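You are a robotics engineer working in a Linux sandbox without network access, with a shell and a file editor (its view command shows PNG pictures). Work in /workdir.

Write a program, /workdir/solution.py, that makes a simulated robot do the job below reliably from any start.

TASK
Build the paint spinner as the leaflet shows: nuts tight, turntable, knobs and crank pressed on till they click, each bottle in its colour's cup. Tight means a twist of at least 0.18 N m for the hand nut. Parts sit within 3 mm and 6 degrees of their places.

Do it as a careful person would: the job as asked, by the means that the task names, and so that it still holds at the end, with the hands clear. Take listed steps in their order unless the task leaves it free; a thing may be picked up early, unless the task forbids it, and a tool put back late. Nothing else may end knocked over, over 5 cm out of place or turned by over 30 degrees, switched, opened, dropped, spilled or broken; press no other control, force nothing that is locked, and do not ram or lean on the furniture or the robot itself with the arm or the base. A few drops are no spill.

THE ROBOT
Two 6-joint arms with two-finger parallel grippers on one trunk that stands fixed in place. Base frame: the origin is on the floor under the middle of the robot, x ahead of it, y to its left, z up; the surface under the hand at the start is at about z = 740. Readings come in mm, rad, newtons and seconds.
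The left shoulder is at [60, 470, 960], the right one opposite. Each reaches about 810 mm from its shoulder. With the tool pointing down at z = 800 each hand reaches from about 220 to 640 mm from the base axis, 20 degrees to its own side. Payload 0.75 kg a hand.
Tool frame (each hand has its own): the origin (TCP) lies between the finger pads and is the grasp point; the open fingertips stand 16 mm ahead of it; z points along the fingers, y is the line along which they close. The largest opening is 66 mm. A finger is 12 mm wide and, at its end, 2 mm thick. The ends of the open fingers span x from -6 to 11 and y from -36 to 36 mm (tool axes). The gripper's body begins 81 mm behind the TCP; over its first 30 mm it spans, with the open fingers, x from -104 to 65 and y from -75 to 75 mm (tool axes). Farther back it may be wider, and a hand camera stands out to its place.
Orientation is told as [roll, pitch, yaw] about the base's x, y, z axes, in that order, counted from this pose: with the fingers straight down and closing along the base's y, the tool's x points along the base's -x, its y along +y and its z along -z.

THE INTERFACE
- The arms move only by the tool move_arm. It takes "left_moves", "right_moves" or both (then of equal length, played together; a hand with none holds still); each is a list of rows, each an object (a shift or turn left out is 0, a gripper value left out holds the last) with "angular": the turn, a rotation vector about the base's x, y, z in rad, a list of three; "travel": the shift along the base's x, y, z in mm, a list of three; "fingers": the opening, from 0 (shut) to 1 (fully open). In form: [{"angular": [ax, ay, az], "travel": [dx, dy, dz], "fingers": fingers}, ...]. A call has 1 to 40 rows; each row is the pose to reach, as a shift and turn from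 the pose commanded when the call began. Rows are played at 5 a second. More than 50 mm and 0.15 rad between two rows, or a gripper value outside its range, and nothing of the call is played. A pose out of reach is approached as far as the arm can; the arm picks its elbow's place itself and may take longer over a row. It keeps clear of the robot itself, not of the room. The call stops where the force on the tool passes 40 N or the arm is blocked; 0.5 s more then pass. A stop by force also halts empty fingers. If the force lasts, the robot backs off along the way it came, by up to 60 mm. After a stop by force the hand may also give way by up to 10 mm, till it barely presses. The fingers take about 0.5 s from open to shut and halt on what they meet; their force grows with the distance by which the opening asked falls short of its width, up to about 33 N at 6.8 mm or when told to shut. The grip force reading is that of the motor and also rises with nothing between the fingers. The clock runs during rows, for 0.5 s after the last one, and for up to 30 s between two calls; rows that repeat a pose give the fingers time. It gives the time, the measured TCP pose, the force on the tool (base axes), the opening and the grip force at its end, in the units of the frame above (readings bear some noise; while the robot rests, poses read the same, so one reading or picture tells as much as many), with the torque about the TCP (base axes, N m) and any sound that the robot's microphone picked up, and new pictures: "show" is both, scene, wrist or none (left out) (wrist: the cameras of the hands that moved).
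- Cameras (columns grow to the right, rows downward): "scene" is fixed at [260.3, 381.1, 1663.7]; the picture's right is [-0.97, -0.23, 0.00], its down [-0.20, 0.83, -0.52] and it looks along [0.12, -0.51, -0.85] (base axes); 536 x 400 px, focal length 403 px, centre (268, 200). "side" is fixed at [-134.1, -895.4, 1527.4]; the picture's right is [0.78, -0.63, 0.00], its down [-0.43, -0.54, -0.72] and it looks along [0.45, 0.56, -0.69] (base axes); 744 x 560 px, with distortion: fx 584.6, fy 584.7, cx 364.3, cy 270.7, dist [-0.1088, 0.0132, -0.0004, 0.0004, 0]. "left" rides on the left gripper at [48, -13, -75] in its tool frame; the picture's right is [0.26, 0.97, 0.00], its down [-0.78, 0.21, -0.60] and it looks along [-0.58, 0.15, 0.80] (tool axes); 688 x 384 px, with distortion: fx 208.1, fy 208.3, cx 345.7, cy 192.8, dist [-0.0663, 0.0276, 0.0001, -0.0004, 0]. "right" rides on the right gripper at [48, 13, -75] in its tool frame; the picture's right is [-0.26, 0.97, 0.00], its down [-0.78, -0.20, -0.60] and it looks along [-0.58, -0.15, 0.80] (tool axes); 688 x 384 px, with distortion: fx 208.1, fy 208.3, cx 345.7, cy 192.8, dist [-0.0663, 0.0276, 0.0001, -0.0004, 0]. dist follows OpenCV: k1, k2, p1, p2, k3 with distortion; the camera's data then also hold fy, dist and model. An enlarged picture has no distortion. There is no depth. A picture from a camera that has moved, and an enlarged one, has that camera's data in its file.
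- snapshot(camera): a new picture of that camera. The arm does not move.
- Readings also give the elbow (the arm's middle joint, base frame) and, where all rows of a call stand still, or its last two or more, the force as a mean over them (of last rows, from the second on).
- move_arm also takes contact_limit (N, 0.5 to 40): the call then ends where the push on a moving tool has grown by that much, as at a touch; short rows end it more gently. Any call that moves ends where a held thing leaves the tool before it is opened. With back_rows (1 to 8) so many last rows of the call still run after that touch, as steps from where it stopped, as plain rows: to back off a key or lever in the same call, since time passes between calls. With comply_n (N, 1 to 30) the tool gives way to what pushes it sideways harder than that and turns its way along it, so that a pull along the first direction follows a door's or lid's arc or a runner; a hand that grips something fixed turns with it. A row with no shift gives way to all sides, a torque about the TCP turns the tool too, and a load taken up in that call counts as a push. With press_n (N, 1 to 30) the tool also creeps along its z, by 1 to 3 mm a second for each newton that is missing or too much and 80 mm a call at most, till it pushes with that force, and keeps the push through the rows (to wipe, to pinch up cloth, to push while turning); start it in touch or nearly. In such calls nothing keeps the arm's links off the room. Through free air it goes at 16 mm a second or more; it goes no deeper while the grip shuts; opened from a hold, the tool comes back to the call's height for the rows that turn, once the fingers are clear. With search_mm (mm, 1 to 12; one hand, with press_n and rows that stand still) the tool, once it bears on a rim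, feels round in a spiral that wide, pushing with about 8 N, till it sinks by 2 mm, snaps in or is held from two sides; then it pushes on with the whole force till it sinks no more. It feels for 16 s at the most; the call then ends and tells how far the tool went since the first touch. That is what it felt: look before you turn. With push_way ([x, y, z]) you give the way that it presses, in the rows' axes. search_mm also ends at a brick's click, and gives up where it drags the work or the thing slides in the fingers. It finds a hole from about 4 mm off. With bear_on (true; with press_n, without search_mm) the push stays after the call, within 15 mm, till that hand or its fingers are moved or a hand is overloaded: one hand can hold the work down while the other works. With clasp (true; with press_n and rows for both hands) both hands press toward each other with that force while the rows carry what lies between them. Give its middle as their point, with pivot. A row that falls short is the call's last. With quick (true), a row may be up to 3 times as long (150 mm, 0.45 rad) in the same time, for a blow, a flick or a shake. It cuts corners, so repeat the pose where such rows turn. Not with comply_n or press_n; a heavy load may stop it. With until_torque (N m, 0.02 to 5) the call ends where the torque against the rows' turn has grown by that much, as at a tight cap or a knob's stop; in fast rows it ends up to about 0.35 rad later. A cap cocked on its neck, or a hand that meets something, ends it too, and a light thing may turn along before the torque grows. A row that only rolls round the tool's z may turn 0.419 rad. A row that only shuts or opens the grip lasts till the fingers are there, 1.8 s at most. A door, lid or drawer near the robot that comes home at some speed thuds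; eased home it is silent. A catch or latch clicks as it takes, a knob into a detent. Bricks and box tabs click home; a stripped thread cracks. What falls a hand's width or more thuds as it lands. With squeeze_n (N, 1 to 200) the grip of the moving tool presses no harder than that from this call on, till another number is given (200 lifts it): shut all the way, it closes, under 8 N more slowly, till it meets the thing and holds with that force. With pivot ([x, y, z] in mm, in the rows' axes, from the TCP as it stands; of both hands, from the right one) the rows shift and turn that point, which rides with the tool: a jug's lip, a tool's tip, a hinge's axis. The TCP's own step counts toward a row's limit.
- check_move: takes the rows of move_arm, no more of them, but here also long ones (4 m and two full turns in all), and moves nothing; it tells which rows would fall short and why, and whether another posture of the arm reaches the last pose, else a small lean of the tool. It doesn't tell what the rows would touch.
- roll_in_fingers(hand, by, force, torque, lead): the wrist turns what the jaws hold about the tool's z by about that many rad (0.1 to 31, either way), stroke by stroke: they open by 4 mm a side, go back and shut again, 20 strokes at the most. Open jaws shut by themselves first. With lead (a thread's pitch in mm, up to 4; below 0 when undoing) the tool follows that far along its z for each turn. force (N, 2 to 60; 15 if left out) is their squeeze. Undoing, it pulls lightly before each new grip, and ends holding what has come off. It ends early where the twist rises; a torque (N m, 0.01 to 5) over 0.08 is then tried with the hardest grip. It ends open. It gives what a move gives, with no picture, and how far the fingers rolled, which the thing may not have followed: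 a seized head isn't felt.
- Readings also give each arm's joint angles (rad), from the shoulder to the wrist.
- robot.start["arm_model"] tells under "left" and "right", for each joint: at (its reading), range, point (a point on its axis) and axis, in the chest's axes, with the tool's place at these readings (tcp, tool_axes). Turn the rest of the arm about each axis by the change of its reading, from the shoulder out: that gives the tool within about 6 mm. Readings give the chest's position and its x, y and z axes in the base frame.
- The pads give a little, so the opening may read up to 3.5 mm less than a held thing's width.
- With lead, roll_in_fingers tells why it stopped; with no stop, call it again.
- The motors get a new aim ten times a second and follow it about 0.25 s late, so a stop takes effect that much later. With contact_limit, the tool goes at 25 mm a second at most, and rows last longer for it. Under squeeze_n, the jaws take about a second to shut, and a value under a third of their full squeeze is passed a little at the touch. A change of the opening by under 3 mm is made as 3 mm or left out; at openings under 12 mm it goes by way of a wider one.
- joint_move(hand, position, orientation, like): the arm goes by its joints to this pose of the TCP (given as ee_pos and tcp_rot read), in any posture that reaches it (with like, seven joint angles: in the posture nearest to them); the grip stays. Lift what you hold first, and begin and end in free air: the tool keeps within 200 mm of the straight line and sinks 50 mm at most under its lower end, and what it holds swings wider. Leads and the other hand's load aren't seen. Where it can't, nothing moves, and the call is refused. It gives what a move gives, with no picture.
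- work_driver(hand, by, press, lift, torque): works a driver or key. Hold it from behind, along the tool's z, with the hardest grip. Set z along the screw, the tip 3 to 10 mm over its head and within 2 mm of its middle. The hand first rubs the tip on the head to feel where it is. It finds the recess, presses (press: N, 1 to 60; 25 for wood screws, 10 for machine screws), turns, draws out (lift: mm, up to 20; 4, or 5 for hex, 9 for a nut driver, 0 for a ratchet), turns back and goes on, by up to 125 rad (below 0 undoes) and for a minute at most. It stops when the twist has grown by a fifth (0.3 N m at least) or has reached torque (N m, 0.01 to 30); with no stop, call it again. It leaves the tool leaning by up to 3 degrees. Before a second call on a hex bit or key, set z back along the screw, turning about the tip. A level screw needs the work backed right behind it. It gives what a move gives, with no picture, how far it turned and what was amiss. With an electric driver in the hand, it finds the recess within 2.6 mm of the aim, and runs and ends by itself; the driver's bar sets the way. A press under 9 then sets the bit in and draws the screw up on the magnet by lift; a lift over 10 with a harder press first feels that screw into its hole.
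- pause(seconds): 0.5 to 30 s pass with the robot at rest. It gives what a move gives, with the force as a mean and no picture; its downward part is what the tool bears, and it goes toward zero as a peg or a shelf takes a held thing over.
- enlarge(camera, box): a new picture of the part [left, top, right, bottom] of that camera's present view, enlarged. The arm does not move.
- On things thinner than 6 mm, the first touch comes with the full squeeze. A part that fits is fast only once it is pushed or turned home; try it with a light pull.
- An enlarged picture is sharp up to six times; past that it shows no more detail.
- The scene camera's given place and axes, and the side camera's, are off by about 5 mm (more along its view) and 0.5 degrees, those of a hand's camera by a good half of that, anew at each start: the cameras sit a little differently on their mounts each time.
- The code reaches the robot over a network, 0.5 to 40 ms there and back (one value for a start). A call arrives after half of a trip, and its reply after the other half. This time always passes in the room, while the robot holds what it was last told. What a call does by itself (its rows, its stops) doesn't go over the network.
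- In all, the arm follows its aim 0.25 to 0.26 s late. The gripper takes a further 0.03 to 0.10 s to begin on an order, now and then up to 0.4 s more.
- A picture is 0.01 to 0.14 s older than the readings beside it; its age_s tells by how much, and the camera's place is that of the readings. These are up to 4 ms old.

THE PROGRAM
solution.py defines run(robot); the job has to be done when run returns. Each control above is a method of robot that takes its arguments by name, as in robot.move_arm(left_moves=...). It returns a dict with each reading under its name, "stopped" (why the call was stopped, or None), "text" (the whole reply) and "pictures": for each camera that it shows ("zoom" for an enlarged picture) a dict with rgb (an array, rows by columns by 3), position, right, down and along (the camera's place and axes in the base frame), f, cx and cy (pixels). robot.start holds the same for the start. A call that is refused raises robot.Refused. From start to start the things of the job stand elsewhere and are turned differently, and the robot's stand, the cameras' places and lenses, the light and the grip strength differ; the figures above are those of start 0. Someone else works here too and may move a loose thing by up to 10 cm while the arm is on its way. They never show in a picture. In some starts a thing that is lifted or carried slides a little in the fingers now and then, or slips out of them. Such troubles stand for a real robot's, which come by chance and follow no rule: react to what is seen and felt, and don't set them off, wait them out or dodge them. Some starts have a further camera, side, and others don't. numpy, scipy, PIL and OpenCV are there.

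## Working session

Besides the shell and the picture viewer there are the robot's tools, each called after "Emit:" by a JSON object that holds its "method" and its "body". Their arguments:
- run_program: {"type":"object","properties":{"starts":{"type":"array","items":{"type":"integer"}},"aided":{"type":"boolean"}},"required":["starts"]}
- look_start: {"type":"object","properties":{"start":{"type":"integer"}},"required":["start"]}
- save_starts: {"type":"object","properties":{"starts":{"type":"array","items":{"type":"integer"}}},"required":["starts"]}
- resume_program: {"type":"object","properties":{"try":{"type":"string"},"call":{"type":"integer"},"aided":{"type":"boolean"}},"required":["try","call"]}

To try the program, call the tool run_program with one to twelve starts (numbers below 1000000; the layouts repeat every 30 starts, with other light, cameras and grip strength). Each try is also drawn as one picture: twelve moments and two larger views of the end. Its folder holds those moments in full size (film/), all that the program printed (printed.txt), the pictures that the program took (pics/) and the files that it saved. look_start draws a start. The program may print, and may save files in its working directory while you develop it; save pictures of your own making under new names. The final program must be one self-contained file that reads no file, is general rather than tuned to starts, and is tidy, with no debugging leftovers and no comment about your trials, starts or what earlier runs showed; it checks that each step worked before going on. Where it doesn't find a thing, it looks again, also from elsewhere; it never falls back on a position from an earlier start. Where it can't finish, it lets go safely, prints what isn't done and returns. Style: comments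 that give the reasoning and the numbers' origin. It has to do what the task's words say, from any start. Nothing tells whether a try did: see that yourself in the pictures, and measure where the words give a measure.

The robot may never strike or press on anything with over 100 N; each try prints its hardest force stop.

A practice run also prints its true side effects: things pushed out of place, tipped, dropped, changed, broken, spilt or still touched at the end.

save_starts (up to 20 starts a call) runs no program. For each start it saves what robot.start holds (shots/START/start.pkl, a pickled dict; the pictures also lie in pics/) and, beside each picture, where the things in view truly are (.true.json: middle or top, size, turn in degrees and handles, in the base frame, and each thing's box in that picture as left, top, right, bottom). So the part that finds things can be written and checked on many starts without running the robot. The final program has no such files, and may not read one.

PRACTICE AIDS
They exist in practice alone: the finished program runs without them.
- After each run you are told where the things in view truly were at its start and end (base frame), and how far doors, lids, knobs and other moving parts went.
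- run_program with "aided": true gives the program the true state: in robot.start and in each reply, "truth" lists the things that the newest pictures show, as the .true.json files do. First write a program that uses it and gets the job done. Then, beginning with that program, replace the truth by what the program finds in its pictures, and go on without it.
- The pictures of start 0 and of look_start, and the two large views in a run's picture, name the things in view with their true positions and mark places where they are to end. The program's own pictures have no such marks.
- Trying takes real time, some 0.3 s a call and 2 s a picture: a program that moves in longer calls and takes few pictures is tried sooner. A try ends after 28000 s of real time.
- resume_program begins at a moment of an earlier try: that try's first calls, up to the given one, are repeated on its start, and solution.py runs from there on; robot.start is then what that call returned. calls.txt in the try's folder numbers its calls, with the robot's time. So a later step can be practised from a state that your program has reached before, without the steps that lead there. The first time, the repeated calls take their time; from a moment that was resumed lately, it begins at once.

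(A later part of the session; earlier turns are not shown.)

```bash
cd /workdir && cat src/c_arm.py src/d_see.py
```

```text
# ---------------------------------------------------------------------------------------------
# The arms: geometry (from robot.start["arm_model"]) and motion against the joints' friction.
# ---------------------------------------------------------------------------------------------

SHOULDER = {"right": np.array([60.0, -470, 960]), "left": np.array([60.0, 470, 960])}
UPPER_ARM, FOREARM, HAND = np.array([59.55, 0, 300.0]), 300.0, 199.7
DOWN = np.diag([-1.0, 1, -1])                                   # the tool's axes at roll = pitch = yaw = 0
WRIST_TO_TOOL = np.array([[0, 0, 1.0], [0, 1, 0], [-1, 0, 0]])
# The joint ranges, less a margin; the elbow and the wrist's pitch also stay off their straight
# positions, where small moves of the tool need large moves of the joints.
JOINT_LOW = np.array([-2.9, -1.7, 0.46, -2.6, 0.2, -2.88])
JOINT_HIGH = np.array([2.9, 1.18, 2.95, 2.6, 2.1, 2.88])
STRETCH = 601.6                         # from shoulder to wrist, with the elbow just past that margin
WIDE_OPEN = 66.0
LEAST_TURN = np.array([0.5, 1, 1, 2, 2, 2]) / 1000     # smaller turns are lost in the readings' noise


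def links(side, q):
    """The elbow, the wrist and the tool's pose at these joint angles."""
    A = rz(q[0]) @ ry(q[1])
    B = A @ ry(q[2] - np.pi / 2)
    W = B @ rx(q[3]) @ ry(q[4]) @ rx(q[5])
    elbow = SHOULDER[side] + A @ UPPER_ARM
    wrist = elbow + B[:, 0] * FOREARM
    return elbow, wrist, pose(W @ WRIST_TO_TOOL, wrist + W[:, 0] * HAND)


def forward(side, q):
    return links(side, q)[2]


def inverse(side, M, stretch=605.8):
    """Joint angles, elbow up, for one tool pose or a stack of them; pulled in if it is too far."""
    w = M[..., :3, 3] - M[..., :3, 2] * HAND - SHOULDER[side]
    upper, bend = np.linalg.norm(UPPER_ARM), np.arctan2(UPPER_ARM[0], UPPER_ARM[2])
    d = np.minimum(np.linalg.norm(w, axis=-1), stretch)
    q0 = np.arctan2(w[..., 1], w[..., 0])
    q1 = (np.arctan2(np.hypot(w[..., 0], w[..., 1]), w[..., 2]) - bend
          - np.arccos(np.clip((upper ** 2 + d ** 2 - FOREARM ** 2) / (2 * upper * d), -1, 1)))
    q2 = np.pi + bend - np.arccos(np.clip((upper ** 2 + FOREARM ** 2 - d ** 2) / (2 * upper * FOREARM), -1, 1))
    B = Rotation.from_euler("ZY", np.stack([q0, q1 + q2 - np.pi / 2], -1)).as_matrix()
    W = np.swapaxes(B, -1, -2) @ M[..., :3, :3] @ WRIST_TO_TOOL.T
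    return np.stack([q0, q1, q2, np.arctan2(W[..., 1, 0], -W[..., 2, 0]), np.arccos(np.clip(W[..., 0, 0], -1, 1)),
                     np.arctan2(W[..., 0, 1], W[..., 0, 2])], -1)


def jacobian(side, q):
    """The tool's turn and shift (base axes) for each rad of each joint."""
    elbow, wrist, M = links(side, q)
    A = rz(q[0])
    B = A @ ry(q[1] + q[2] - np.pi / 2)
    axes = np.array([UPWARD, A[:, 1], A[:, 1], B[:, 0], (B @ rx(q[3]))[:, 1], M[:3, 2]])
    points = np.array([SHOULDER[side], SHOULDER[side], elbow, wrist, wrist, wrist])
    return np.r_[axes.T, np.cross(axes, M[:3, 3] - points).T]


def hand_axes(yaw, lean=0.0):
    """Fingers down, closing level; a positive lean points them outward along the yaw."""
    return rz(yaw) @ ry(-lean) @ DOWN


def between(A, B, share):
    return pose(rot(rotvec(B[:3, :3] @ A[:3, :3].T) * share) @ A[:3, :3], A[:3, 3] + (B[:3, 3] - A[:3, 3]) * share)


def gap(A, B):
    return np.linalg.norm(A[:3, 3] - B[:3, 3]), np.linalg.norm(rotvec(A[:3, :3] @ B[:3, :3].T))


def lag(side, q):
    """How far each joint's command has to lead it in a slow move: a share for the arm's weight
    and one against the way it turns, for friction. Both were measured over the work space."""
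    _, wrist, M = links(side, q)
    outward = rz(q[0])[:, 0]
    reach = (wrist + 100 * M[:3, 2] - SHOULDER[side]) @ outward
    weight = np.array([0, -0.0485 * reach, -6, 1, -1 - 5 * M[:3, 2] @ outward, 0])
    friction = np.array([2, 9 + 0.0205 * reach, 7, 1.5, 3.5, 2])
    return weight / 1000, friction / 1000


class Arm:
    """Moves an arm by its joints, with their lag added to every command."""

    def __init__(self, robot, side):
        self.robot, self.side = robot, side
        self.offset = np.zeros(6)               # true joint angles less their readings
        self.squeeze = self.load = None
        self.read(robot.start)
        self.command = self.q.copy()
        self.told_mount = inv(self.tool) @ camera_pose(robot.start["pictures"][side])
        self.mount, self.mount_doubt = self.told_mount.copy(), 5.0
        self.balance, self.woods = np.full(3, 1 / 255, np.float32), []

    def read(self, reply):
        self.reply = reply
        R = Rotation.from_euler("xyz", reply[self.side + "_tcp_rot"]).as_matrix() @ DOWN
        self.q = inverse(self.side, pose(R, reply[self.side + "_ee_pos"]))
        self.width = reply[self.side + "_grip_width"]
        self.force = np.array(reply.get(self.side + "_mean force", reply[self.side + "_force"]))

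    @property
    def tool(self):
        return forward(self.side, self.q + self.offset)

    M = tool                                    # as the carrier of a part

    def joints_for(self, M):
        return inverse(self.side, M, STRETCH) - self.offset

    def send(self, commands, opening=None, **options):
        """Plays joint commands as rows, split where a step is longer than a row may be."""
        steps, last = [], self.command
        for command in commands:
            far, turn = gap(forward(self.side, last), forward(self.side, command))
            count = int(max(far / 46, turn / 0.14)) + 1
            steps += [last + (command - last) * (k + 1) / count for k in range(count)]
            last = command
        for k in range(0, len(steps), 40):
            start, rows = forward(self.side, self.command), []
            for command in steps[k:k + 40]:
                d = difference(forward(self.side, command), start)
                rows.append({"angular": d[:3].tolist(), "travel": d[3:].tolist()})
                if opening is not None:
                    rows[-1]["fingers"] = float(np.clip(opening / WIDE_OPEN, 0, 1))
            self.read(self.robot.move_arm(**{self.side + "_moves": rows}, **options))
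            if self.reply["stopped"]:               # the robot then holds the pose that it has got to
                self.command = self.q.copy()
                return False
            self.command = command
        return True

    def follow(self, path, opening=None, learn=True, **options):
        """Plays joint angles, one set for each row. The robot doesn't report its command, so
        after a free move it is taken to lead each joint that has turned by just that joint's lag."""
        commands, last, lead, way = [], self.q, self.command - self.q, np.zeros(6)
        for q in path:
            moving = abs(q - last) > LEAST_TURN
            way, last = np.where(moving, np.sign(q - last), way), np.where(moving, q, last)
            weight, friction = lag(self.side, last)
            lead = np.where(way != 0, weight + way * friction, lead)
            commands.append(last + lead)
        done = self.send(commands, opening, **options)
        if done and learn:
            self.command = np.where(way != 0, self.q + lead, self.command)
        return done

    def line(self, goal, step):
        """Joint angles along a straight line to a tool pose, in rows of this many mm."""
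        start = self.tool
        far, turn = gap(start, goal)
        count = int(max(far, turn * 300) / step) + 1
        return [self.joints_for(between(start, goal, (k + 1) / count)) for k in range(count)]

    def move(self, goal, step=8.0, opening=None, **options):
        return self.follow(self.line(goal, step), opening, **options)

    def approach(self, goal, back, within=0.45, tries=4):
        """Comes to a pose from the offset back, and does so again till it isn't beside it. The
        joints stick, so small corrections fail, but the same approach twice ends alike."""
        for k in range(tries):
            if k or gap(self.tool, goal)[0] > np.linalg.norm(back) + 3:
                self.move(moved(goal, np.r_[0, 0, 0, back]), 12)
            self.move(goal, 4)
            miss = difference(self.tool, goal)
            if np.linalg.norm(np.cross(miss[3:], unit(back))) < within and np.linalg.norm(miss[:3]) < within / 80:
                break

    def swing_to(self, q, opening=None):
        """A fast move in free air, straight in the joints, with a soft start and end."""
        middle = forward(self.side, (self.q + q) / 2)
        far = gap(forward(self.side, self.q), middle)[0] + gap(middle, forward(self.side, q))[0]
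        count = int(max(far / 40, abs(q - self.q).max() / 0.12)) + 1
        shares = np.r_[0.4, np.arange(1, count), count - 0.35, count - 0.1, count] / count
        return self.follow([self.q + (q - self.q) * s for s in np.sort(shares)], opening, learn=False)

    def fingers(self, opening, squeeze=None):
        options = {}
        if squeeze is not None and squeeze != self.squeeze:
            self.squeeze = options["squeeze_n"] = squeeze
        return self.send([self.command], opening, **options)

    def look(self, X=None, size=None):
        """An enlarged picture that is size mm high at the place X; else the camera's whole view."""
        lens = self.robot.start["pictures"][self.side]
        whole = np.array(lens["rgb"].shape[1::-1], float)
        corner, span = np.zeros(2), whole
        if X is not None:
            x, y, z = apply(inv(self.tool @ self.mount), X)
            z = max(z, 20)
            span = whole * np.clip(size * lens["f"] / z / whole[1], 1 / 6, 1)
            bend = 1 + lens["dist"][0] * min((x * x + y * y) / z ** 2, 1)
            middle = np.array([x, y]) / z * bend * lens["f"] + (lens["cx"], lens["cy"])
            corner = np.clip(middle - span / 2, 0, whole - span)
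        picture = self.robot.enlarge(camera=self.side, box=np.r_[corner, corner + span].tolist())["pictures"]["zoom"]
        self.q = inverse(self.side, camera_pose(picture) @ inv(self.told_mount))
        return View(picture, self)

    def viewpoint(self, X, distance, R):
        """The tool pose with these axes from which the camera sees X clear of the fingers."""
        return pose(R, X - R @ (CLEAR_SIGHT * distance + self.mount[:3, 3]))


CLEAR_SIGHT = unit([-0.24, 0, 1])       # in the tool's axes: between the picture's top and the fingers


# ---------------------------------------------------------------------------------------------
# Pictures, and fitting a shape's pose to them.
# ---------------------------------------------------------------------------------------------

def sample(image, uv):
    """The image's values at any array of pixel positions."""
    flat = uv.reshape(len(uv), -1, 2).astype(np.float32)
    values = cv2.remap(image, flat[..., 0], flat[..., 1], cv2.INTER_LINEAR, borderMode=cv2.BORDER_REPLICATE)
    return values.reshape(uv.shape[:-1] + image.shape[2:])


def camera_pose(picture):
    axes = np.array([picture["right"], picture["down"], picture["along"]]).T
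    return pose(Rotation.from_matrix(axes).as_matrix(), picture["position"])


GRAIN_FLOOR = 0.12      # of the slope of the root of the pixel values: well above the cameras' noise


class View:
    """An enlarged (and so undistorted) picture from a hand's camera."""

    def __init__(self, picture, arm):
        self.arm, self.opening, self.q = arm, arm.width, arm.q
        self.f, self.centre = picture["f"], np.array([picture["cx"], picture["cy"]]) - 0.5
        self.rgb = cv2.GaussianBlur(picture["rgb"].astype(np.float32), (0, 0), 0.8)
        self.size = np.array(self.rgb.shape[1::-1])
        self.maps = {}
        self.update()

    def update(self):
        """Places the camera by the arm's present calibration, and marks what the fingers hide."""
        self.tool = forward(self.arm.side, self.q + self.arm.offset)
        self.pose = self.tool @ self.arm.mount
        self.eye = self.pose[:3, 3]
        self.hidden = np.zeros(self.rgb.shape[:2], np.uint8)
        doubt = np.r_[np.eye(3), -np.eye(3)] * self.arm.mount_doubt
        for heights in zip(FINGER[:-1, 0], FINGER[1:, 0]):
            for X in finger_points(self.opening, heights):
                uv = self.project(apply(self.tool, (X[:, None] + doubt).reshape(-1, 3)))
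                cv2.fillConvexPoly(self.hidden, cv2.convexHull(np.clip(uv, -2e4, 2e4).astype(np.int32)), 1)

    def shrunk(self, factor):
        """The same view with so many times fewer pixels each way."""
        if factor <= 1:
            return self
        if factor not in self.maps:
            small = self.maps[factor] = copy.copy(self)
            small.size, small.maps = self.size // factor, {}
            small.rgb, small.hidden = (cv2.resize(image[:small.size[1] * factor, :small.size[0] * factor],
                                                  tuple(small.size), interpolation=cv2.INTER_AREA)
                                       for image in (self.rgb, self.hidden))
            small.f, small.centre = self.f / factor, (self.centre + 0.5) / factor - 0.5
        self.maps[factor].pose, self.maps[factor].eye = self.pose, self.eye
        return self.maps[factor]

    def grain(self):
        """The direction of the edges at each pixel, as cosine and sine of twice their normal's
        angle; near zero where there is no edge."""
        if "grain" not in self.maps:
            level = np.sqrt(self.rgb + 10)              # makes edges in the dark count alike
            dx, dy = (cv2.Sobel(level, cv2.CV_32F, *order) / 8 for order in ((1, 0), (0, 1)))
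            xx, yy, xy = (dx * dx).sum(2), (dy * dy).sum(2), (dx * dy).sum(2)
            self.maps["grain"] = np.dstack([xx - yy, 2 * xy]) / (xx + yy + GRAIN_FLOOR ** 2)[..., None]
        return self.maps["grain"]

    def project(self, X):
        X = (X - self.eye) @ self.pose[:3, :3]
        return X[..., :2] / np.maximum(X[..., 2:], 1) * self.f + self.centre

    def rays(self, uv):
        xy = (np.asarray(uv) - self.centre) / self.f
        return unit(np.concatenate([xy, np.ones_like(xy[..., :1])], -1)) @ self.pose[:3, :3].T

    def at_height(self, uv, z):
        rays = self.rays(uv)
        return self.eye + rays * (z - self.eye[2]) / np.minimum(rays[..., 2:], -1e-3)

    def shows(self, uv, margin=2):
        inside = ((uv >= margin) & (uv < self.size - 1 - margin)).all(-1)
        column, row = np.moveaxis(np.clip(uv + 0.5, 0, self.size - 1).astype(int), -1, 0)
        return inside & (self.hidden[row, column] == 0)

    def scale(self, X):
        """Pixels for a millimetre at this place."""
        return self.f / max((X - self.eye) @ self.pose[:3, 2], 30)

    def colour(self, name):
        """How well each pixel fits the named colour, from 0 to 1."""
        if name not in self.maps:
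            if "hsv" not in self.maps:
                self.maps["hsv"] = cv2.split(cv2.cvtColor(self.rgb * self.arm.balance, cv2.COLOR_RGB2HSV))
            self.maps[name] = colour_match(name, *self.maps["hsv"]).astype(np.float32)
        return self.maps[name]

    def note_wood(self):
        """Balances the camera's colours by the table's, over all views so far."""
        rgb = self.rgb[::4, ::4]
        h, s, v = cv2.split(cv2.cvtColor(rgb / 255, cv2.COLOR_RGB2HSV))
        wood = (h > 22) & (h < 60) & (s > 0.25) & (s < 0.65) & (v > 0.3)
        if wood.mean() > 0.05:
            self.arm.woods.append(np.median(rgb[wood], axis=0))
            self.arm.balance = (WOOD / np.median(self.arm.woods, axis=0) / 255).astype(np.float32)

    def colours_at(self, names, uv):
        """The match with each point's own colour; the points run along the first axis."""
        values = np.zeros(uv.shape[:-1], np.float32)
        for name in set(names):
            values[names == name] = sample(self.colour(name), uv[names == name])
        return values


class Edges:
    """The points of a shape's edges that a view shows, with their normals in the picture."""

    def __init__(self, view, shape, M, others=(), spacing=5.0):
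        eye = apply(inv(M), view.eye)
        X, along, outward, names = shape.edges(eye, spacing / view.scale(M[:3, 3]))
        uv = view.project(apply(M, X))
        keep = view.shows(uv)
        self.share = keep.mean()                # of the edges, those in the picture and past the fingers
        far = np.linalg.norm(X - eye, axis=1)
        keep[keep] = shape.hit(eye, unit(X[keep] - eye)) > far[keep] - 0.6
        for other, N in others:
            keep[keep] = other.hit(apply(inv(N), view.eye), view.rays(uv[keep]) @ N[:3, :3]) > far[keep] - 1.5
        self.X, self.uv, self.names = apply(M, X[keep]), uv[keep], names[keep]
        self.normal = unit(view.project(self.X + along[keep] @ M[:3, :3].T * 0.1) - self.uv)[:, ::-1] * (1, -1)
        out = view.project(self.X + outward[keep] @ M[:3, :3].T * 0.1) - self.uv
        self.normal *= np.where((out * self.normal).sum(1) < 0, -1, 1)[:, None]
        beside = view.rays(self.uv + 1.5 * self.normal) @ M[:3, :3]
        self.outline = outward[keep].any(1) & (self.names != "steel") & (shape.hit(eye, beside, self.names) == np.inf)

    def across(self, steps):
        return self.uv[:, None] + self.normal[:, None] * np.asarray(steps)[None, :, None]

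    def along_grain(self, view, uv):
        """From 1 where the picture has an edge of each point's direction to -1 across it."""
        x, y = self.normal.T
        return np.einsum("n...k,nk->n...", sample(view.grain(), uv), np.c_[x * x - y * y, 2 * x * y])

    def by_colour(self, view, reach):
        """How far out along each normal the shape's colour ends, and how clearly."""
        steps = np.arange(-reach - 3, reach + 4)
        uv = self.across(steps)
        total = np.cumsum(view.colours_at(self.names, uv), axis=1)
        drop = (2 * total[:, 3:-3] - total[:, :-6] - total[:, 6:]) / 3 * view.shows(uv[:, 3:-3], 0)
        best = (drop * np.exp(-(steps[3:-3] / reach) ** 2)).argmax(1)
        return steps[best + 3] + 0.5, ramp(drop[np.arange(len(best)), best], 0.15, 0.6) * self.outline

    def by_gradient(self, view, reach):
        """How far along each normal the nearest clear edge lies, to a fraction of a pixel."""
        steps = np.arange(-reach - 1, reach + 1.1, 0.5)
        values = sample(view.rgb, self.across(steps))
        slope = np.linalg.norm(values[:, 2:] - values[:, :-2], axis=2)
        slope /= np.sqrt((values[:, 1:-1].mean(2) + 15) / 120)      # an edge in the dark is fainter
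        a, b, c = slope[:, :-2], slope[:, 1:-1], slope[:, 2:]
        merit = ((b >= c) & (b > a)) * np.minimum(b, 25) * np.exp(-1.4 * (steps[2:-2] / reach) ** 2)
        best = np.arange(len(b)), merit.argmax(1)
        a, b, c = a[best], b[best], c[best]
        found = steps[best[1] + 2] + 0.25 * (a - c) / np.minimum(a - 2 * b + c, -1e-6) * (merit[best] > 0)
        return found, ramp(b, 2, 10) * (merit[best] > 0)

    def slopes(self, view, origin):
        """Pixels along the normals for each rad about the origin and each mm."""
        X = (self.X - view.eye) @ view.pose[:3, :3]
        G = np.c_[self.normal, -(self.normal * X[:, :2]).sum(1) / X[:, 2]] * view.f / X[:, 2:] @ view.pose[:3, :3].T
        return np.c_[np.cross(self.X - origin, G), G]


def moved(M, d):
    """M turned about its own origin and shifted, both in the base's axes."""
    return pose(rot(d[:3]) @ M[:3, :3], M[:3, 3] + d[3:])


def difference(M, N):
    return np.r_[rotvec(M[:3, :3] @ N[:3, :3].T), M[:3, 3] - N[:3, 3]]


def belief(turn, place, axes=np.eye(3)):
    """The information in a guess with these standard deviations about and along the axes."""
    A = np.kron(np.eye(2), axes)
    return A @ np.diag(1 / np.r_[np.broadcast_to(turn, 3), np.broadcast_to(place, 3)] ** 2.0) @ A.T


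COARSE, FINE = (24, 12, 6), (4, 3, 2)       # reaches of the search in pixels, round by round


def fit(views, shape, M, prior, rounds=COARSE + FINE, others=(), guess=None):
    """The pose that lays the shape's edges on the pictures', and the information in it.
    Long reaches go by colour, which has few false edges; short ones by the sharper gradient."""
    guess, information = M if guess is None else guess, np.zeros((6, 6))
    for reach in rounds:
        rows = []
        for view in views:
            edges = Edges(view, shape, M, others)
            if len(edges.X) >= 8:
                found, weight = (edges.by_colour if reach > 4 else edges.by_gradient)(view, reach)
                # The shapes are good to 0.15 mm, and neighbouring points err alike: count 40 at most.
                noise = np.hypot(0.22 * reach, 0.15 * view.scale(M[:3, 3]))
                rows.append(np.c_[edges.slopes(view, M[:3, 3]), found,
                                  weight / max(weight.sum() / 40, 1) / noise ** 2])
        if not rows:
            break
        rows = np.concatenate(rows)
        J, found, weight = rows[:, :6], rows[:, 6], rows[:, 7]
        d, pull = np.zeros(6), prior @ difference(M, guess)
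        for width in reach * np.array([1, 0.6, 0.4, 0.4]):
            w = weight / (1 + ((found - J @ d) / width) ** 2) ** 2
            information = J.T @ (J * w[:, None])
            d = np.linalg.solve(information + prior, J.T @ (w * found) - pull)
        M = moved(M, d)
    return M, information


def agreement(view, shape, M, others=()):
    """The shares of the edges that the picture bears out, of the outline at which the colour
    ends, and of the shape that is in view."""
    edges = Edges(view, shape, M, others)
    if edges.outline.sum() < 6:
        return 0.0, 0.0, 0.0
    slack = np.clip(0.45 * view.scale(M[:3, 3]), 0.9, 2.5)
    found, weight = edges.by_gradient(view, 3)
    inner, outer = view.colours_at(edges.names, edges.across([-1.2 - slack, 1.2 + slack]))[edges.outline].T
    borne_out = (abs(found) < slack) * (weight > 0) * ramp(edges.along_grain(view, edges.uv), 0, 0.5)
    return np.mean(borne_out), np.mean(inner - outer), edges.share


def swing_into_place(view, shape, M, angle):
    """Tries turns of the camera up to this angle, and moves the shape to where its colours fit best."""
    edges = Edges(view, shape, M, spacing=9)
    if edges.outline.sum() < 6:
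        return M
    gap = max(0.12 * angle * view.f, 2)
    rays, names = view.rays(edges.across([-gap, gap]))[edges.outline], edges.names[edges.outline]
    x, y, z = np.meshgrid(*(np.linspace(-angle, angle, n) for n in (15, 15, 5)))
    sight = swing(view.pose[:3, 2], unit(M[:3, 3] - view.eye)) @ view.pose[:3, :3]
    turns = Rotation.from_rotvec(np.c_[x.ravel(), y.ravel(), z.ravel()] @ sight.T).as_matrix()
    uv = view.project(view.eye + 100 * np.einsum("tij,nkj->ntki", turns, rays))
    match = view.colours_at(names, uv)
    best = turns[((match[..., 0] - match[..., 1]) * view.shows(uv).all(-1)).sum(0).argmax()]
    return pose(best, view.eye - best @ view.eye) @ M


def slide_into_place(view, shape, M, reach):
    """Slides the shape across the picture by up to reach mm, at its own height, to where its
    edges and colours fit best. Returns how well they do, and the pose."""
    middle = apply(M, shape.middle)
    edges = Edges(view, shape, M, spacing=max(3, shape.size * view.scale(middle) / 25))
    if edges.outline.sum() < 8:
        return 0, M
    count = min(int(reach * view.scale(middle) / 1.5) + 1, 20)
    steps = np.stack(np.meshgrid(*[np.arange(-count, count + 1) * 1.5] * 2), -1).reshape(-1, 2)
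    uv = edges.uv[:, None] + steps
    shown, outline = view.shows(uv), edges.outline
    inner, outer = (view.colours_at(edges.names[outline], uv[outline] + k * edges.normal[outline, None]) for k in (-2, 2))
    merit = ((edges.along_grain(view, uv) * shown).mean(0) + 0.5 * ((inner - outer) * shown[outline]).mean(0))
    target = view.at_height(view.project(middle) + steps[merit.argmax()], middle[2])
    return merit.max() * min(edges.share + 0.4, 1), moved(M, np.r_[0, 0, 0, target - middle])
```

```bash
cd /workdir && cat src/e_cal.py src/f_start.py src/h_room.py src/g_find.py
```

```text
# ---------------------------------------------------------------------------------------------
# Calibration. The hands lie some degrees off their readings because each joint's zero is off.
# Sightings of the base from many postures give these zeros and the cameras' places on the hands.
# ---------------------------------------------------------------------------------------------

JOINT_SCATTER = 0.0009      # rad: what a joint's reading errs by, beyond its zero


def calibrate(arms, sightings, base):
    """Sets the arms' offsets and mounts and returns the base's pose, by least squares. A sighting
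    is a view, the base's pose in that camera and that pose's covariance in the camera's axes."""
    sigma = np.r_[np.tile([0.05] * 6 + [0.006] * 3 + [3.0] * 3, len(arms)), 10, 1e3, 1e3]
    misfits = []
    for _ in range(6):
        state = np.r_[np.concatenate([np.r_[a.offset, to_twist(inv(a.told_mount) @ a.mount)] for a in arms]), 0, 0, 0]
        H, g, misfits = np.diag(sigma ** -2.0), -state / sigma ** 2, []
        for view, seen, covariance in sightings:
            arm, k = view.arm, 12 * arms.index(view.arm)
            tool = forward(arm.side, view.q + arm.offset)
            camera = tool @ arm.mount
            M, R = camera @ seen, camera[:3, :3]
            joints = adjoint(pose(None, tool[:3, 3] - M[:3, 3])) @ jacobian(arm.side, view.q + arm.offset)
            J = np.zeros((6, len(sigma)))
            J[:, k:k + 6], J[:, k + 6:k + 12] = joints, adjoint(pose(R, camera[:3, 3] - M[:3, 3]))
            J[2:5, -3:] = -np.eye(3)
            axes, miss = np.kron(np.eye(2), R), difference(M, base)
            W = np.linalg.inv(axes @ covariance @ axes.T + joints @ joints.T * JOINT_SCATTER ** 2)
            misfits.append(miss @ W @ miss)
            W /= 1 + misfits[-1] / 30                   # a false sighting counts for little
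            H += J.T @ W @ J
            g -= J.T @ W @ miss
        d = np.linalg.solve(H, g)
        for k, arm in zip((0, 12), arms):
            arm.offset = arm.offset + d[k:k + 6]
            arm.mount = arm.mount @ from_twist(d[k + 6:k + 12])
        base = moved(base, np.r_[0, 0, d[-3:], 0])
    return base, np.array(misfits), np.sqrt(np.diag(np.linalg.inv(H)))


def sight_base(view, base):
    """A sighting of the base from its expected pose, which may be 7 degrees off; or None."""
    loose = belief(0.1, 25)
    for M in (base, swing_into_place(view, BASE, base, 0.13)):
        M, information = fit([view], BASE, M, loose)
        edges, colours, share = agreement(view, BASE, M)
        if edges > 0.5 and colours > 0.4 and share > 0.4:
            axes = np.kron(np.eye(2), view.pose[:3, :3])
            return view, inv(view.pose) @ M, axes.T @ np.linalg.inv(information + loose / 100) @ axes
    return None


def spot_base(view):
    """A sighting of the base from its plate's colour alone, or None."""
    found = []
    mask = cv2.morphologyEx((view.colour("plate") > 0.5).astype(np.uint8), cv2.MORPH_OPEN, np.ones((5, 5)))
    for outline in cv2.findContours(mask & (1 - view.hidden), cv2.RETR_EXTERNAL, cv2.CHAIN_APPROX_NONE)[0]:
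        middle, sides, angle = cv2.minAreaRect(view.at_height(outline[:, 0], PLATE)[:, :2].astype(np.float32))
        if 220 < max(sides) < 420 and 120 < min(sides) < 240:
            for half_turn in (0, 180):
                yaw = np.radians(angle + half_turn + 90 * (sides[0] < sides[1]))
                found.append(sight_base(view, pose(rz(yaw), (*middle, PLATE))))
    found = [sighting for sighting in found if sighting]
    return max(found, key=lambda s: sum(agreement(view, BASE, view.pose @ s[1])[:2]), default=None)


def looking_from(arm, wrist, X, roll):
    """Joint angles with the wrist at that place and the camera on X."""
    R = swing(-UPWARD, unit(X - wrist)) @ hand_axes(heading(X - SHOULDER[arm.side]) + roll)
    for _ in range(4):
        R = swing(R @ CLEAR_SIGHT, unit(X - wrist - R @ (arm.mount[:3, 3] + (0, 0, HAND)))) @ R
    return arm.joints_for(pose(R, wrist + R[:, 2] * HAND))


def within_range(q):
    return ((q > JOINT_LOW) & (q < JOINT_HIGH)).all(-1)


# Where the wrist goes for the calibration, well above all things on the table: its distance from
# the shoulder, its bearing from the base's (toward the robot's middle), its height and the hand's roll.
CALIBRATION_POSES = [(330, 0, 1130, 0), (450, 0.25, 1170, -0.7), (230, 0.1, 1120, -1.6), (380, -0.1, 1260, -2.4),
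                     (300, -0.6, 1130, -0.6), (470, 0, 1220, 0), (430, -0.25, 1150, 0.9), (250, -0.45, 1200, 1.9),
                     (420, 0, 1290, 2.5), (280, 0.4, 1230, 0.6)]
PARKED = {"right": np.array([-0.5, -0.5, 1.9, 0, 1.6, 0]), "left": np.array([0.5, -0.5, 1.9, 0, 1.6, 0])}


class Failure(Exception):
    """A step that can't be done."""


def find_base(arm, views):
    """Looks over the table from high up till the base shows."""
    for bearing, reach in ((0.5, 480), (0.9, 560), (0.1, 480), (0.5, 680), (0.5, 330), (1.2, 560), (-0.3, 480)):
        way = rz(bearing)[:, 0]
        X = np.r_[(SHOULDER[arm.side] + way * reach)[:2], PLATE]
        arm.swing_to(looking_from(arm, SHOULDER[arm.side] + way * 0.6 * reach + (0, 0, 340), X, 0), WIDE_OPEN)
        view = arm.look(X, 520)
        view.note_wood()
        views.append(view)
        sighting = spot_base(view)
        if sighting:
            M = view.pose @ sighting[1]
            return pose(rz(heading(M[:3, 0])), (*M[:2, 3], PLATE))
    raise Failure("the base wasn't found")


def calibrate_arms(arms, views):
    """Finds the base, calibrates both arms on it and returns its pose."""
    right, left = arms
    left.swing_to(PARKED["left"], WIDE_OPEN)
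    base, sightings = find_base(right, views), []
    for arm, inward in ((right, 1), (left, -1)):
        count = len(sightings)
        bearing = heading(base[:3, 3] - SHOULDER[arm.side])
        for reach, aside, height, roll in CALIBRATION_POSES:
            wrist = np.r_[(SHOULDER[arm.side] + rz(bearing + inward * aside)[:, 0] * reach)[:2], height]
            q = looking_from(arm, wrist, base[:3, 3], roll)
            if within_range(q):
                arm.swing_to(q)
                view = arm.look(base[:3, 3], 300)
                view.note_wood()
                views.append(view)
                sighting = sight_base(view, base)
                if sighting:
                    sightings.append(sighting)
                    base = calibrate(arms, sightings, base)[0]
        if len(sightings) < count + 4:
            raise Failure(f"the {arm.side} hand's camera couldn't be calibrated")
        arm.mount_doubt = 1.5
        arm.swing_to(PARKED[arm.side])
    for view in views:
        view.update()
    return base


# ---------------------------------------------------------------------------------------------
# A map of the table, and of how much room there is above it.
# ---------------------------------------------------------------------------------------------

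CELL, MAP_CORNER, MAP_SIZE = 2.0, np.array([40.0, -1100]), (460, 850)
CHART_HEIGHT = 752.0        # every loose part has some of its colour at about this height
PEG_TOP = 758.0             # the wooden pegs on the mats
UNSEEN = 1000.0             # nothing on the table is higher than the leaflet, at 985
PLATFORM, PLATFORM_X, ARM_FOOT = 840.0, 260.0, 100.0    # nearer than that x there is only the robot's own stand
LEVELS = np.r_[740:752:1, 752:790:2, 790:860:4, 860:1020:15].astype(float)


class Part:
    """A part whose pose rides with its carrier: a hand, the base or nothing."""

    def __init__(self, kind, M):
        self.kind, self.shape, self.carrier, self.local = kind, SHAPES[kind], None, M

    @property
    def M(self):
        return self.local if self.carrier is None else self.carrier.M @ self.local

    def put(self, M, carrier):
        self.carrier, self.local = carrier, M if carrier is None else inv(carrier.M) @ M

    @property
    def middle(self):
        return apply(self.M, self.shape.middle)

    @property
    def points(self):
        return apply(self.M, self.shape.points)


def cells(X):
    return tuple(np.clip((X[..., k] - MAP_CORNER[k]) / CELL + 0.5, 0, MAP_SIZE[k] - 1).astype(int) for k in (0, 1))


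def distance_to(mask):
    return np.minimum(cv2.distanceTransform((~mask).astype(np.uint8), cv2.DIST_L2, 5), 1e4) * CELL


def patch_areas(mask):
    """For each cell, the area of the patch that it belongs to."""
    _, labels, stats, _ = cv2.connectedComponentsWithStats(mask.astype(np.uint8))
    return stats[labels, cv2.CC_STAT_AREA] * CELL ** 2 * mask


def footprint(X):
    """The cells under the convex hull of these points."""
    hull = cv2.convexHull(np.stack(cells(X)[::-1], -1).astype(np.int32))
    return cv2.fillConvexPoly(np.zeros(MAP_SIZE, np.uint8), hull, 1) > 0


def map_to_picture(view, z):
    lens = np.array([[view.f, 0, view.centre[0]], [0, view.f, view.centre[1]], [0, 0, 1]])
    return lens @ view.pose[:3, :3].T @ np.c_[(0, CELL, 0), (CELL, 0, 0), np.r_[MAP_CORNER, z] - view.eye]


def laid_flat(view, image, z):
    """A view's image on the map's grid, as if all that it shows lay at this height."""
    return cv2.warpPerspective((image * (1 - view.hidden)).astype(np.float32), map_to_picture(view, z),
                               MAP_SIZE[::-1], flags=cv2.INTER_LINEAR | cv2.WARP_INVERSE_MAP)


def colour_chart(views, colours):
    """For each colour, the share of the views that show it at each cell. Tall things that only
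    look like parts, such as the leaflet's drawings, fall on other cells in each view."""
    seen, chart = 1e-3, dict.fromkeys(colours, 0)
    for view in views:
        seen = seen + laid_flat(view, 1, CHART_HEIGHT)
        for colour in colours:
            chart[colour] = chart[colour] + laid_flat(view, view.colour(colour), CHART_HEIGHT)
        view.maps.clear()
    return {colour: total / seen for colour, total in chart.items()}


def height_map(views, chart, parts):
    """The heights of all but the parts. Nothing stands in the way of a ray that ends on bare
    table, on a mat or on a known part; two views have to agree on that."""
    steps = np.array([CHART_HEIGHT, 765, 780, 800, 825, 855, 900, 950])
    passes = np.zeros((len(steps),) + MAP_SIZE, np.float32)
    mats = patch_areas(chart["mat"] > 0.5) > 5000               # the leaflet has small patches of their grey
    near_mats = (distance_to(mats) < 25).astype(np.float32)
    for view in views:
        mat = view.colour("mat") * cv2.warpPerspective(near_mats, map_to_picture(view, MAT), tuple(view.size))
        bare = (view.colour("wood") + mat > 0.4).astype(np.uint8)
        for part in parts:
            outline = cv2.convexHull(np.clip(view.project(part.points[::3]), -2e4, 2e4).astype(np.int32))
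            cv2.polylines(cv2.fillConvexPoly(bare, outline, 1), [outline], True, 1, 7)
        specks = np.ones((int(9 * view.f / (view.eye[2] - TABLE)) | 1,) * 2)        # paint, print and borders
        bare = cv2.morphologyEx(cv2.morphologyEx(bare, cv2.MORPH_OPEN, np.ones((3, 3))), cv2.MORPH_CLOSE, specks)
        passes += np.maximum.accumulate([laid_flat(view, bare, z) for z in steps])
        view.maps.clear()
    heights = np.r_[steps, UNSEEN][(passes < 1.5).sum(0)].astype(np.float32)
    wood = patch_areas(chart["wood"] > 0.3)
    pegs = (wood > 0) & (wood < 1200) & ~np.any([footprint(part.points) for part in parts], axis=0)
    low = np.where(distance_to(mats) < distance_to(wood >= 1200) + CELL, np.where(pegs, PEG_TOP, MAT), TABLE)
    heights = np.where(heights > CHART_HEIGHT, heights, low).astype(np.float32)
    near = int((PLATFORM_X - MAP_CORNER[0]) / CELL)
    heights[:near] = np.minimum(heights[:near], PLATFORM)
    for shoulder in SHOULDER.values():
        cv2.circle(heights, [int(k) for k in cells(shoulder)[::-1]], int(ARM_FOOT / CELL), UNSEEN, -1)
    return heights


def with_margin(X, margin):
    return np.c_[X, np.broadcast_to(margin, len(X))]


@cache
def hand_points(opening):
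    """Points on the hand, each with the margin that it needs: rows of x, y, z, margin."""
    fingers = np.concatenate(finger_points(opening, np.r_[16:-20:-3, -20:-71:-8]))
    body = [with_margin(box_points(low, high, spacing), spacing / 2)
            for (low, high), spacing in zip(HAND_BOXES, (14, 9, 18, 14, 18, 20))]
    return np.concatenate([with_margin(fingers, 1 + 0.05 * (TIP - fingers[:, 2]))] + body)


class Room:
    """Tells how far points are, sideways, from whatever is higher than they."""

    def __init__(self, heights, parts):
        self.heights = heights.copy()
        for part in parts:
            X = part.points
            np.maximum.at(self.heights, cells(X), X[:, 2])
        self.field = np.zeros((len(LEVELS) + 1,) + MAP_SIZE, np.uint8)      # in quarters of a mm
        for k, level in enumerate(LEVELS):
            self.field[k + 1] = np.minimum(4 * distance_to(self.heights > level), 255)

    def clearance(self, poses, points):
        """The least room round the points, beyond their margins, at each of the poses."""
        X = points[:, :3] @ np.swapaxes(poses[:, :3, :3], 1, 2) + poses[:, None, :3, 3]
        level = np.searchsorted(LEVELS, X[..., 2] - points[:, 3] + 1)     # the fingertips may just touch the table
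        return (self.field[(level, *cells(X))] / 4 - CELL / 2 - points[:, 3]).min(1)


# ---------------------------------------------------------------------------------------------
# Finding the parts.
# ---------------------------------------------------------------------------------------------

def resting_belief(M, tilt, height=3.0):
    """What is known of a part on the table before it is seen: nearly level, and about how high."""
    return belief((tilt, tilt, 0.5), (15, 15, height))


def merit_of(views, kind, M, others=()):
    """How well the views bear a part's pose out: about 0.8 where it is right, under 0.5 elsewhere."""
    edges, colours, shares = np.array([agreement(view, SHAPES[kind], M, others) for view in views]).T
    weight = 0.25 if colour_of(kind) in ("black", "white") else 0.5     # these differ little from the mats
    return ((1 - weight) * edges + weight * np.minimum(1.3 * colours, 1)) @ shares / max(shares.sum(), 0.6)


def best_phase(views, kind, M, others=()):
    """A gear's pose, turned about its axis to where its teeth are."""
    turns = [M @ pose(rz(2 * np.pi * k / 8 / TEETH[kind])) for k in range(-4, 4)]
    return max(turns, key=lambda N: sum(agreement(view, SHAPES[kind], N, others)[0] for view in views))


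def sharpen(views, kind, M, prior, others=(), coarse=True):
    """Fits a part that is within a few mm of its pose, first in pictures in which it is small."""
    shape, guess = SHAPES[kind], M
    for pixels_a_mm in (0.8, 1.6, 3.5, 9)[0 if coarse else 1:]:
        small = [view.shrunk(int(round(view.scale(M[:3, 3]) / pixels_a_mm))) for view in views]
        if kind in TEETH and pixels_a_mm == 1.6:
            M = best_phase(small, kind, M, others)
            guess = guess @ pose(rz(heading((inv(guess) @ M)[:3, 0])))
        M, information = fit(small, shape, M, prior, (3, 3), others, guess)
    return M, information


def recognise(view, kind, place, reach, rests=None):
    """The best pose for this kind of part within reach of a place, and its merit."""
    shape, tried = SHAPES[kind], []
    small = view.shrunk(int(round(view.scale(place) / np.clip(40 / shape.size, 0.6, 1.5))))
    for rest in rests or RESTS[kind]:
        if rest in (0, 180) and kind not in NOT_ROUND:
            yaws = np.arange(4) * np.pi / 2 / TEETH[kind] if kind in TEETH else [0]
        else:
            yaws = np.radians(np.arange(0, 360, 5 if kind == "bridge" else 45 if rest == 35 else 15))
        for yaw in yaws:
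            M = resting(kind, rest, yaw, np.r_[place[:2], (TABLE + MAT) / 2 + 1])
            middle = apply(M, shape.middle)
            M = moved(M, np.r_[0, 0, 0, view.at_height(view.project(place), middle[2]) - middle])
            tried.append(slide_into_place(small, shape, M, reach))
    best = [sharpen([view], kind, M, resting_belief(M, 0.12))[0] for _, M in sorted(tried, key=lambda t: -t[0])[:3]]
    return max(((merit_of([view], kind, M), M) for M in best), key=lambda t: t[0])


def views_of(views, X, size, count):
    """Those of the views that show a place best: all round it, large and from above."""
    ring = X + size / 2 * np.array([rz(a)[:, 0] for a in np.arange(8) * np.pi / 4] + [0 * UPWARD])
    worth = [view.shows(view.project(ring)).mean() ** 3 * view.scale(X) * unit(view.eye - X)[2] for view in views]
    return [views[k] for k in np.argsort(worth)[::-1][:count] if worth[k] > 0.3 * max(worth)]


def blobs(share, kind):
    """The middles of the patches on a colour's chart that have about the size of this kind."""
    size, width = SHAPES[kind].size, np.ptp(SHAPES[kind].points[:, 1])
    mask = cv2.morphologyEx((share > 0.4).astype(np.uint8), cv2.MORPH_OPEN, np.ones((int(width / 6 / CELL) + 1,) * 2))
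    found = []
    for outline in cv2.findContours(mask, cv2.RETR_EXTERNAL, cv2.CHAIN_APPROX_NONE)[0]:
        (column, row), sides, _ = cv2.minAreaRect(outline)
        short, long = (np.sort(sides) + 1) * CELL
        if short > 0.4 * width and long < 1.3 * size + 20 and (size < 90 or long > size / 2):
            middle = np.r_[MAP_CORNER + np.array([row, column]) * CELL, CHART_HEIGHT]
            found.append((cv2.contourArea(outline) * CELL ** 2 / size ** 2, middle))
    return [middle for _, middle in sorted(found, key=lambda f: -f[0])[:8]]


def find_parts(views, chart, kinds, known):
    """Recognises parts of these kinds, the largest first, apart from the known ones."""
    found = []
    on_table = cv2.blur((chart["wood"] + chart["mat"]).astype(np.float32), (101, 101)) > 0.2
    for kind in sorted(set(kinds), key=lambda kind: (-np.ptp(SHAPES[kind].points[:, :2], axis=0).prod(), kind)):
        taken = distance_to(np.any([footprint(part.points) for part in known + found], axis=0)) < 3
        shape, tried = SHAPES[kind], []
        for place in blobs(chart[colour_of(kind)] * (on_table & ~taken), kind):
            best = views_of(views, place, shape.size + 10, 3)
            for first in best[:2]:
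                M = recognise(first, kind, place, 8 + shape.size / 5)[1]
                merits = [merit_of([view], kind, sharpen([view], kind, M, belief(0.03, 2))[0]) for view in best]
                tried.append((np.mean(merits) - 0.1 / len(merits), M))
            for view in best:
                view.maps.clear()
        fresh = []
        for merit, M in sorted(tried, key=lambda t: -t[0]):
            part = Part(kind, M)
            if merit > 0.45 and all(np.linalg.norm(part.middle - other.middle) > 15 for other in fresh):
                part.merit = merit
                fresh.append(part)
        found += fresh[:kinds.count(kind)]
    return found
```

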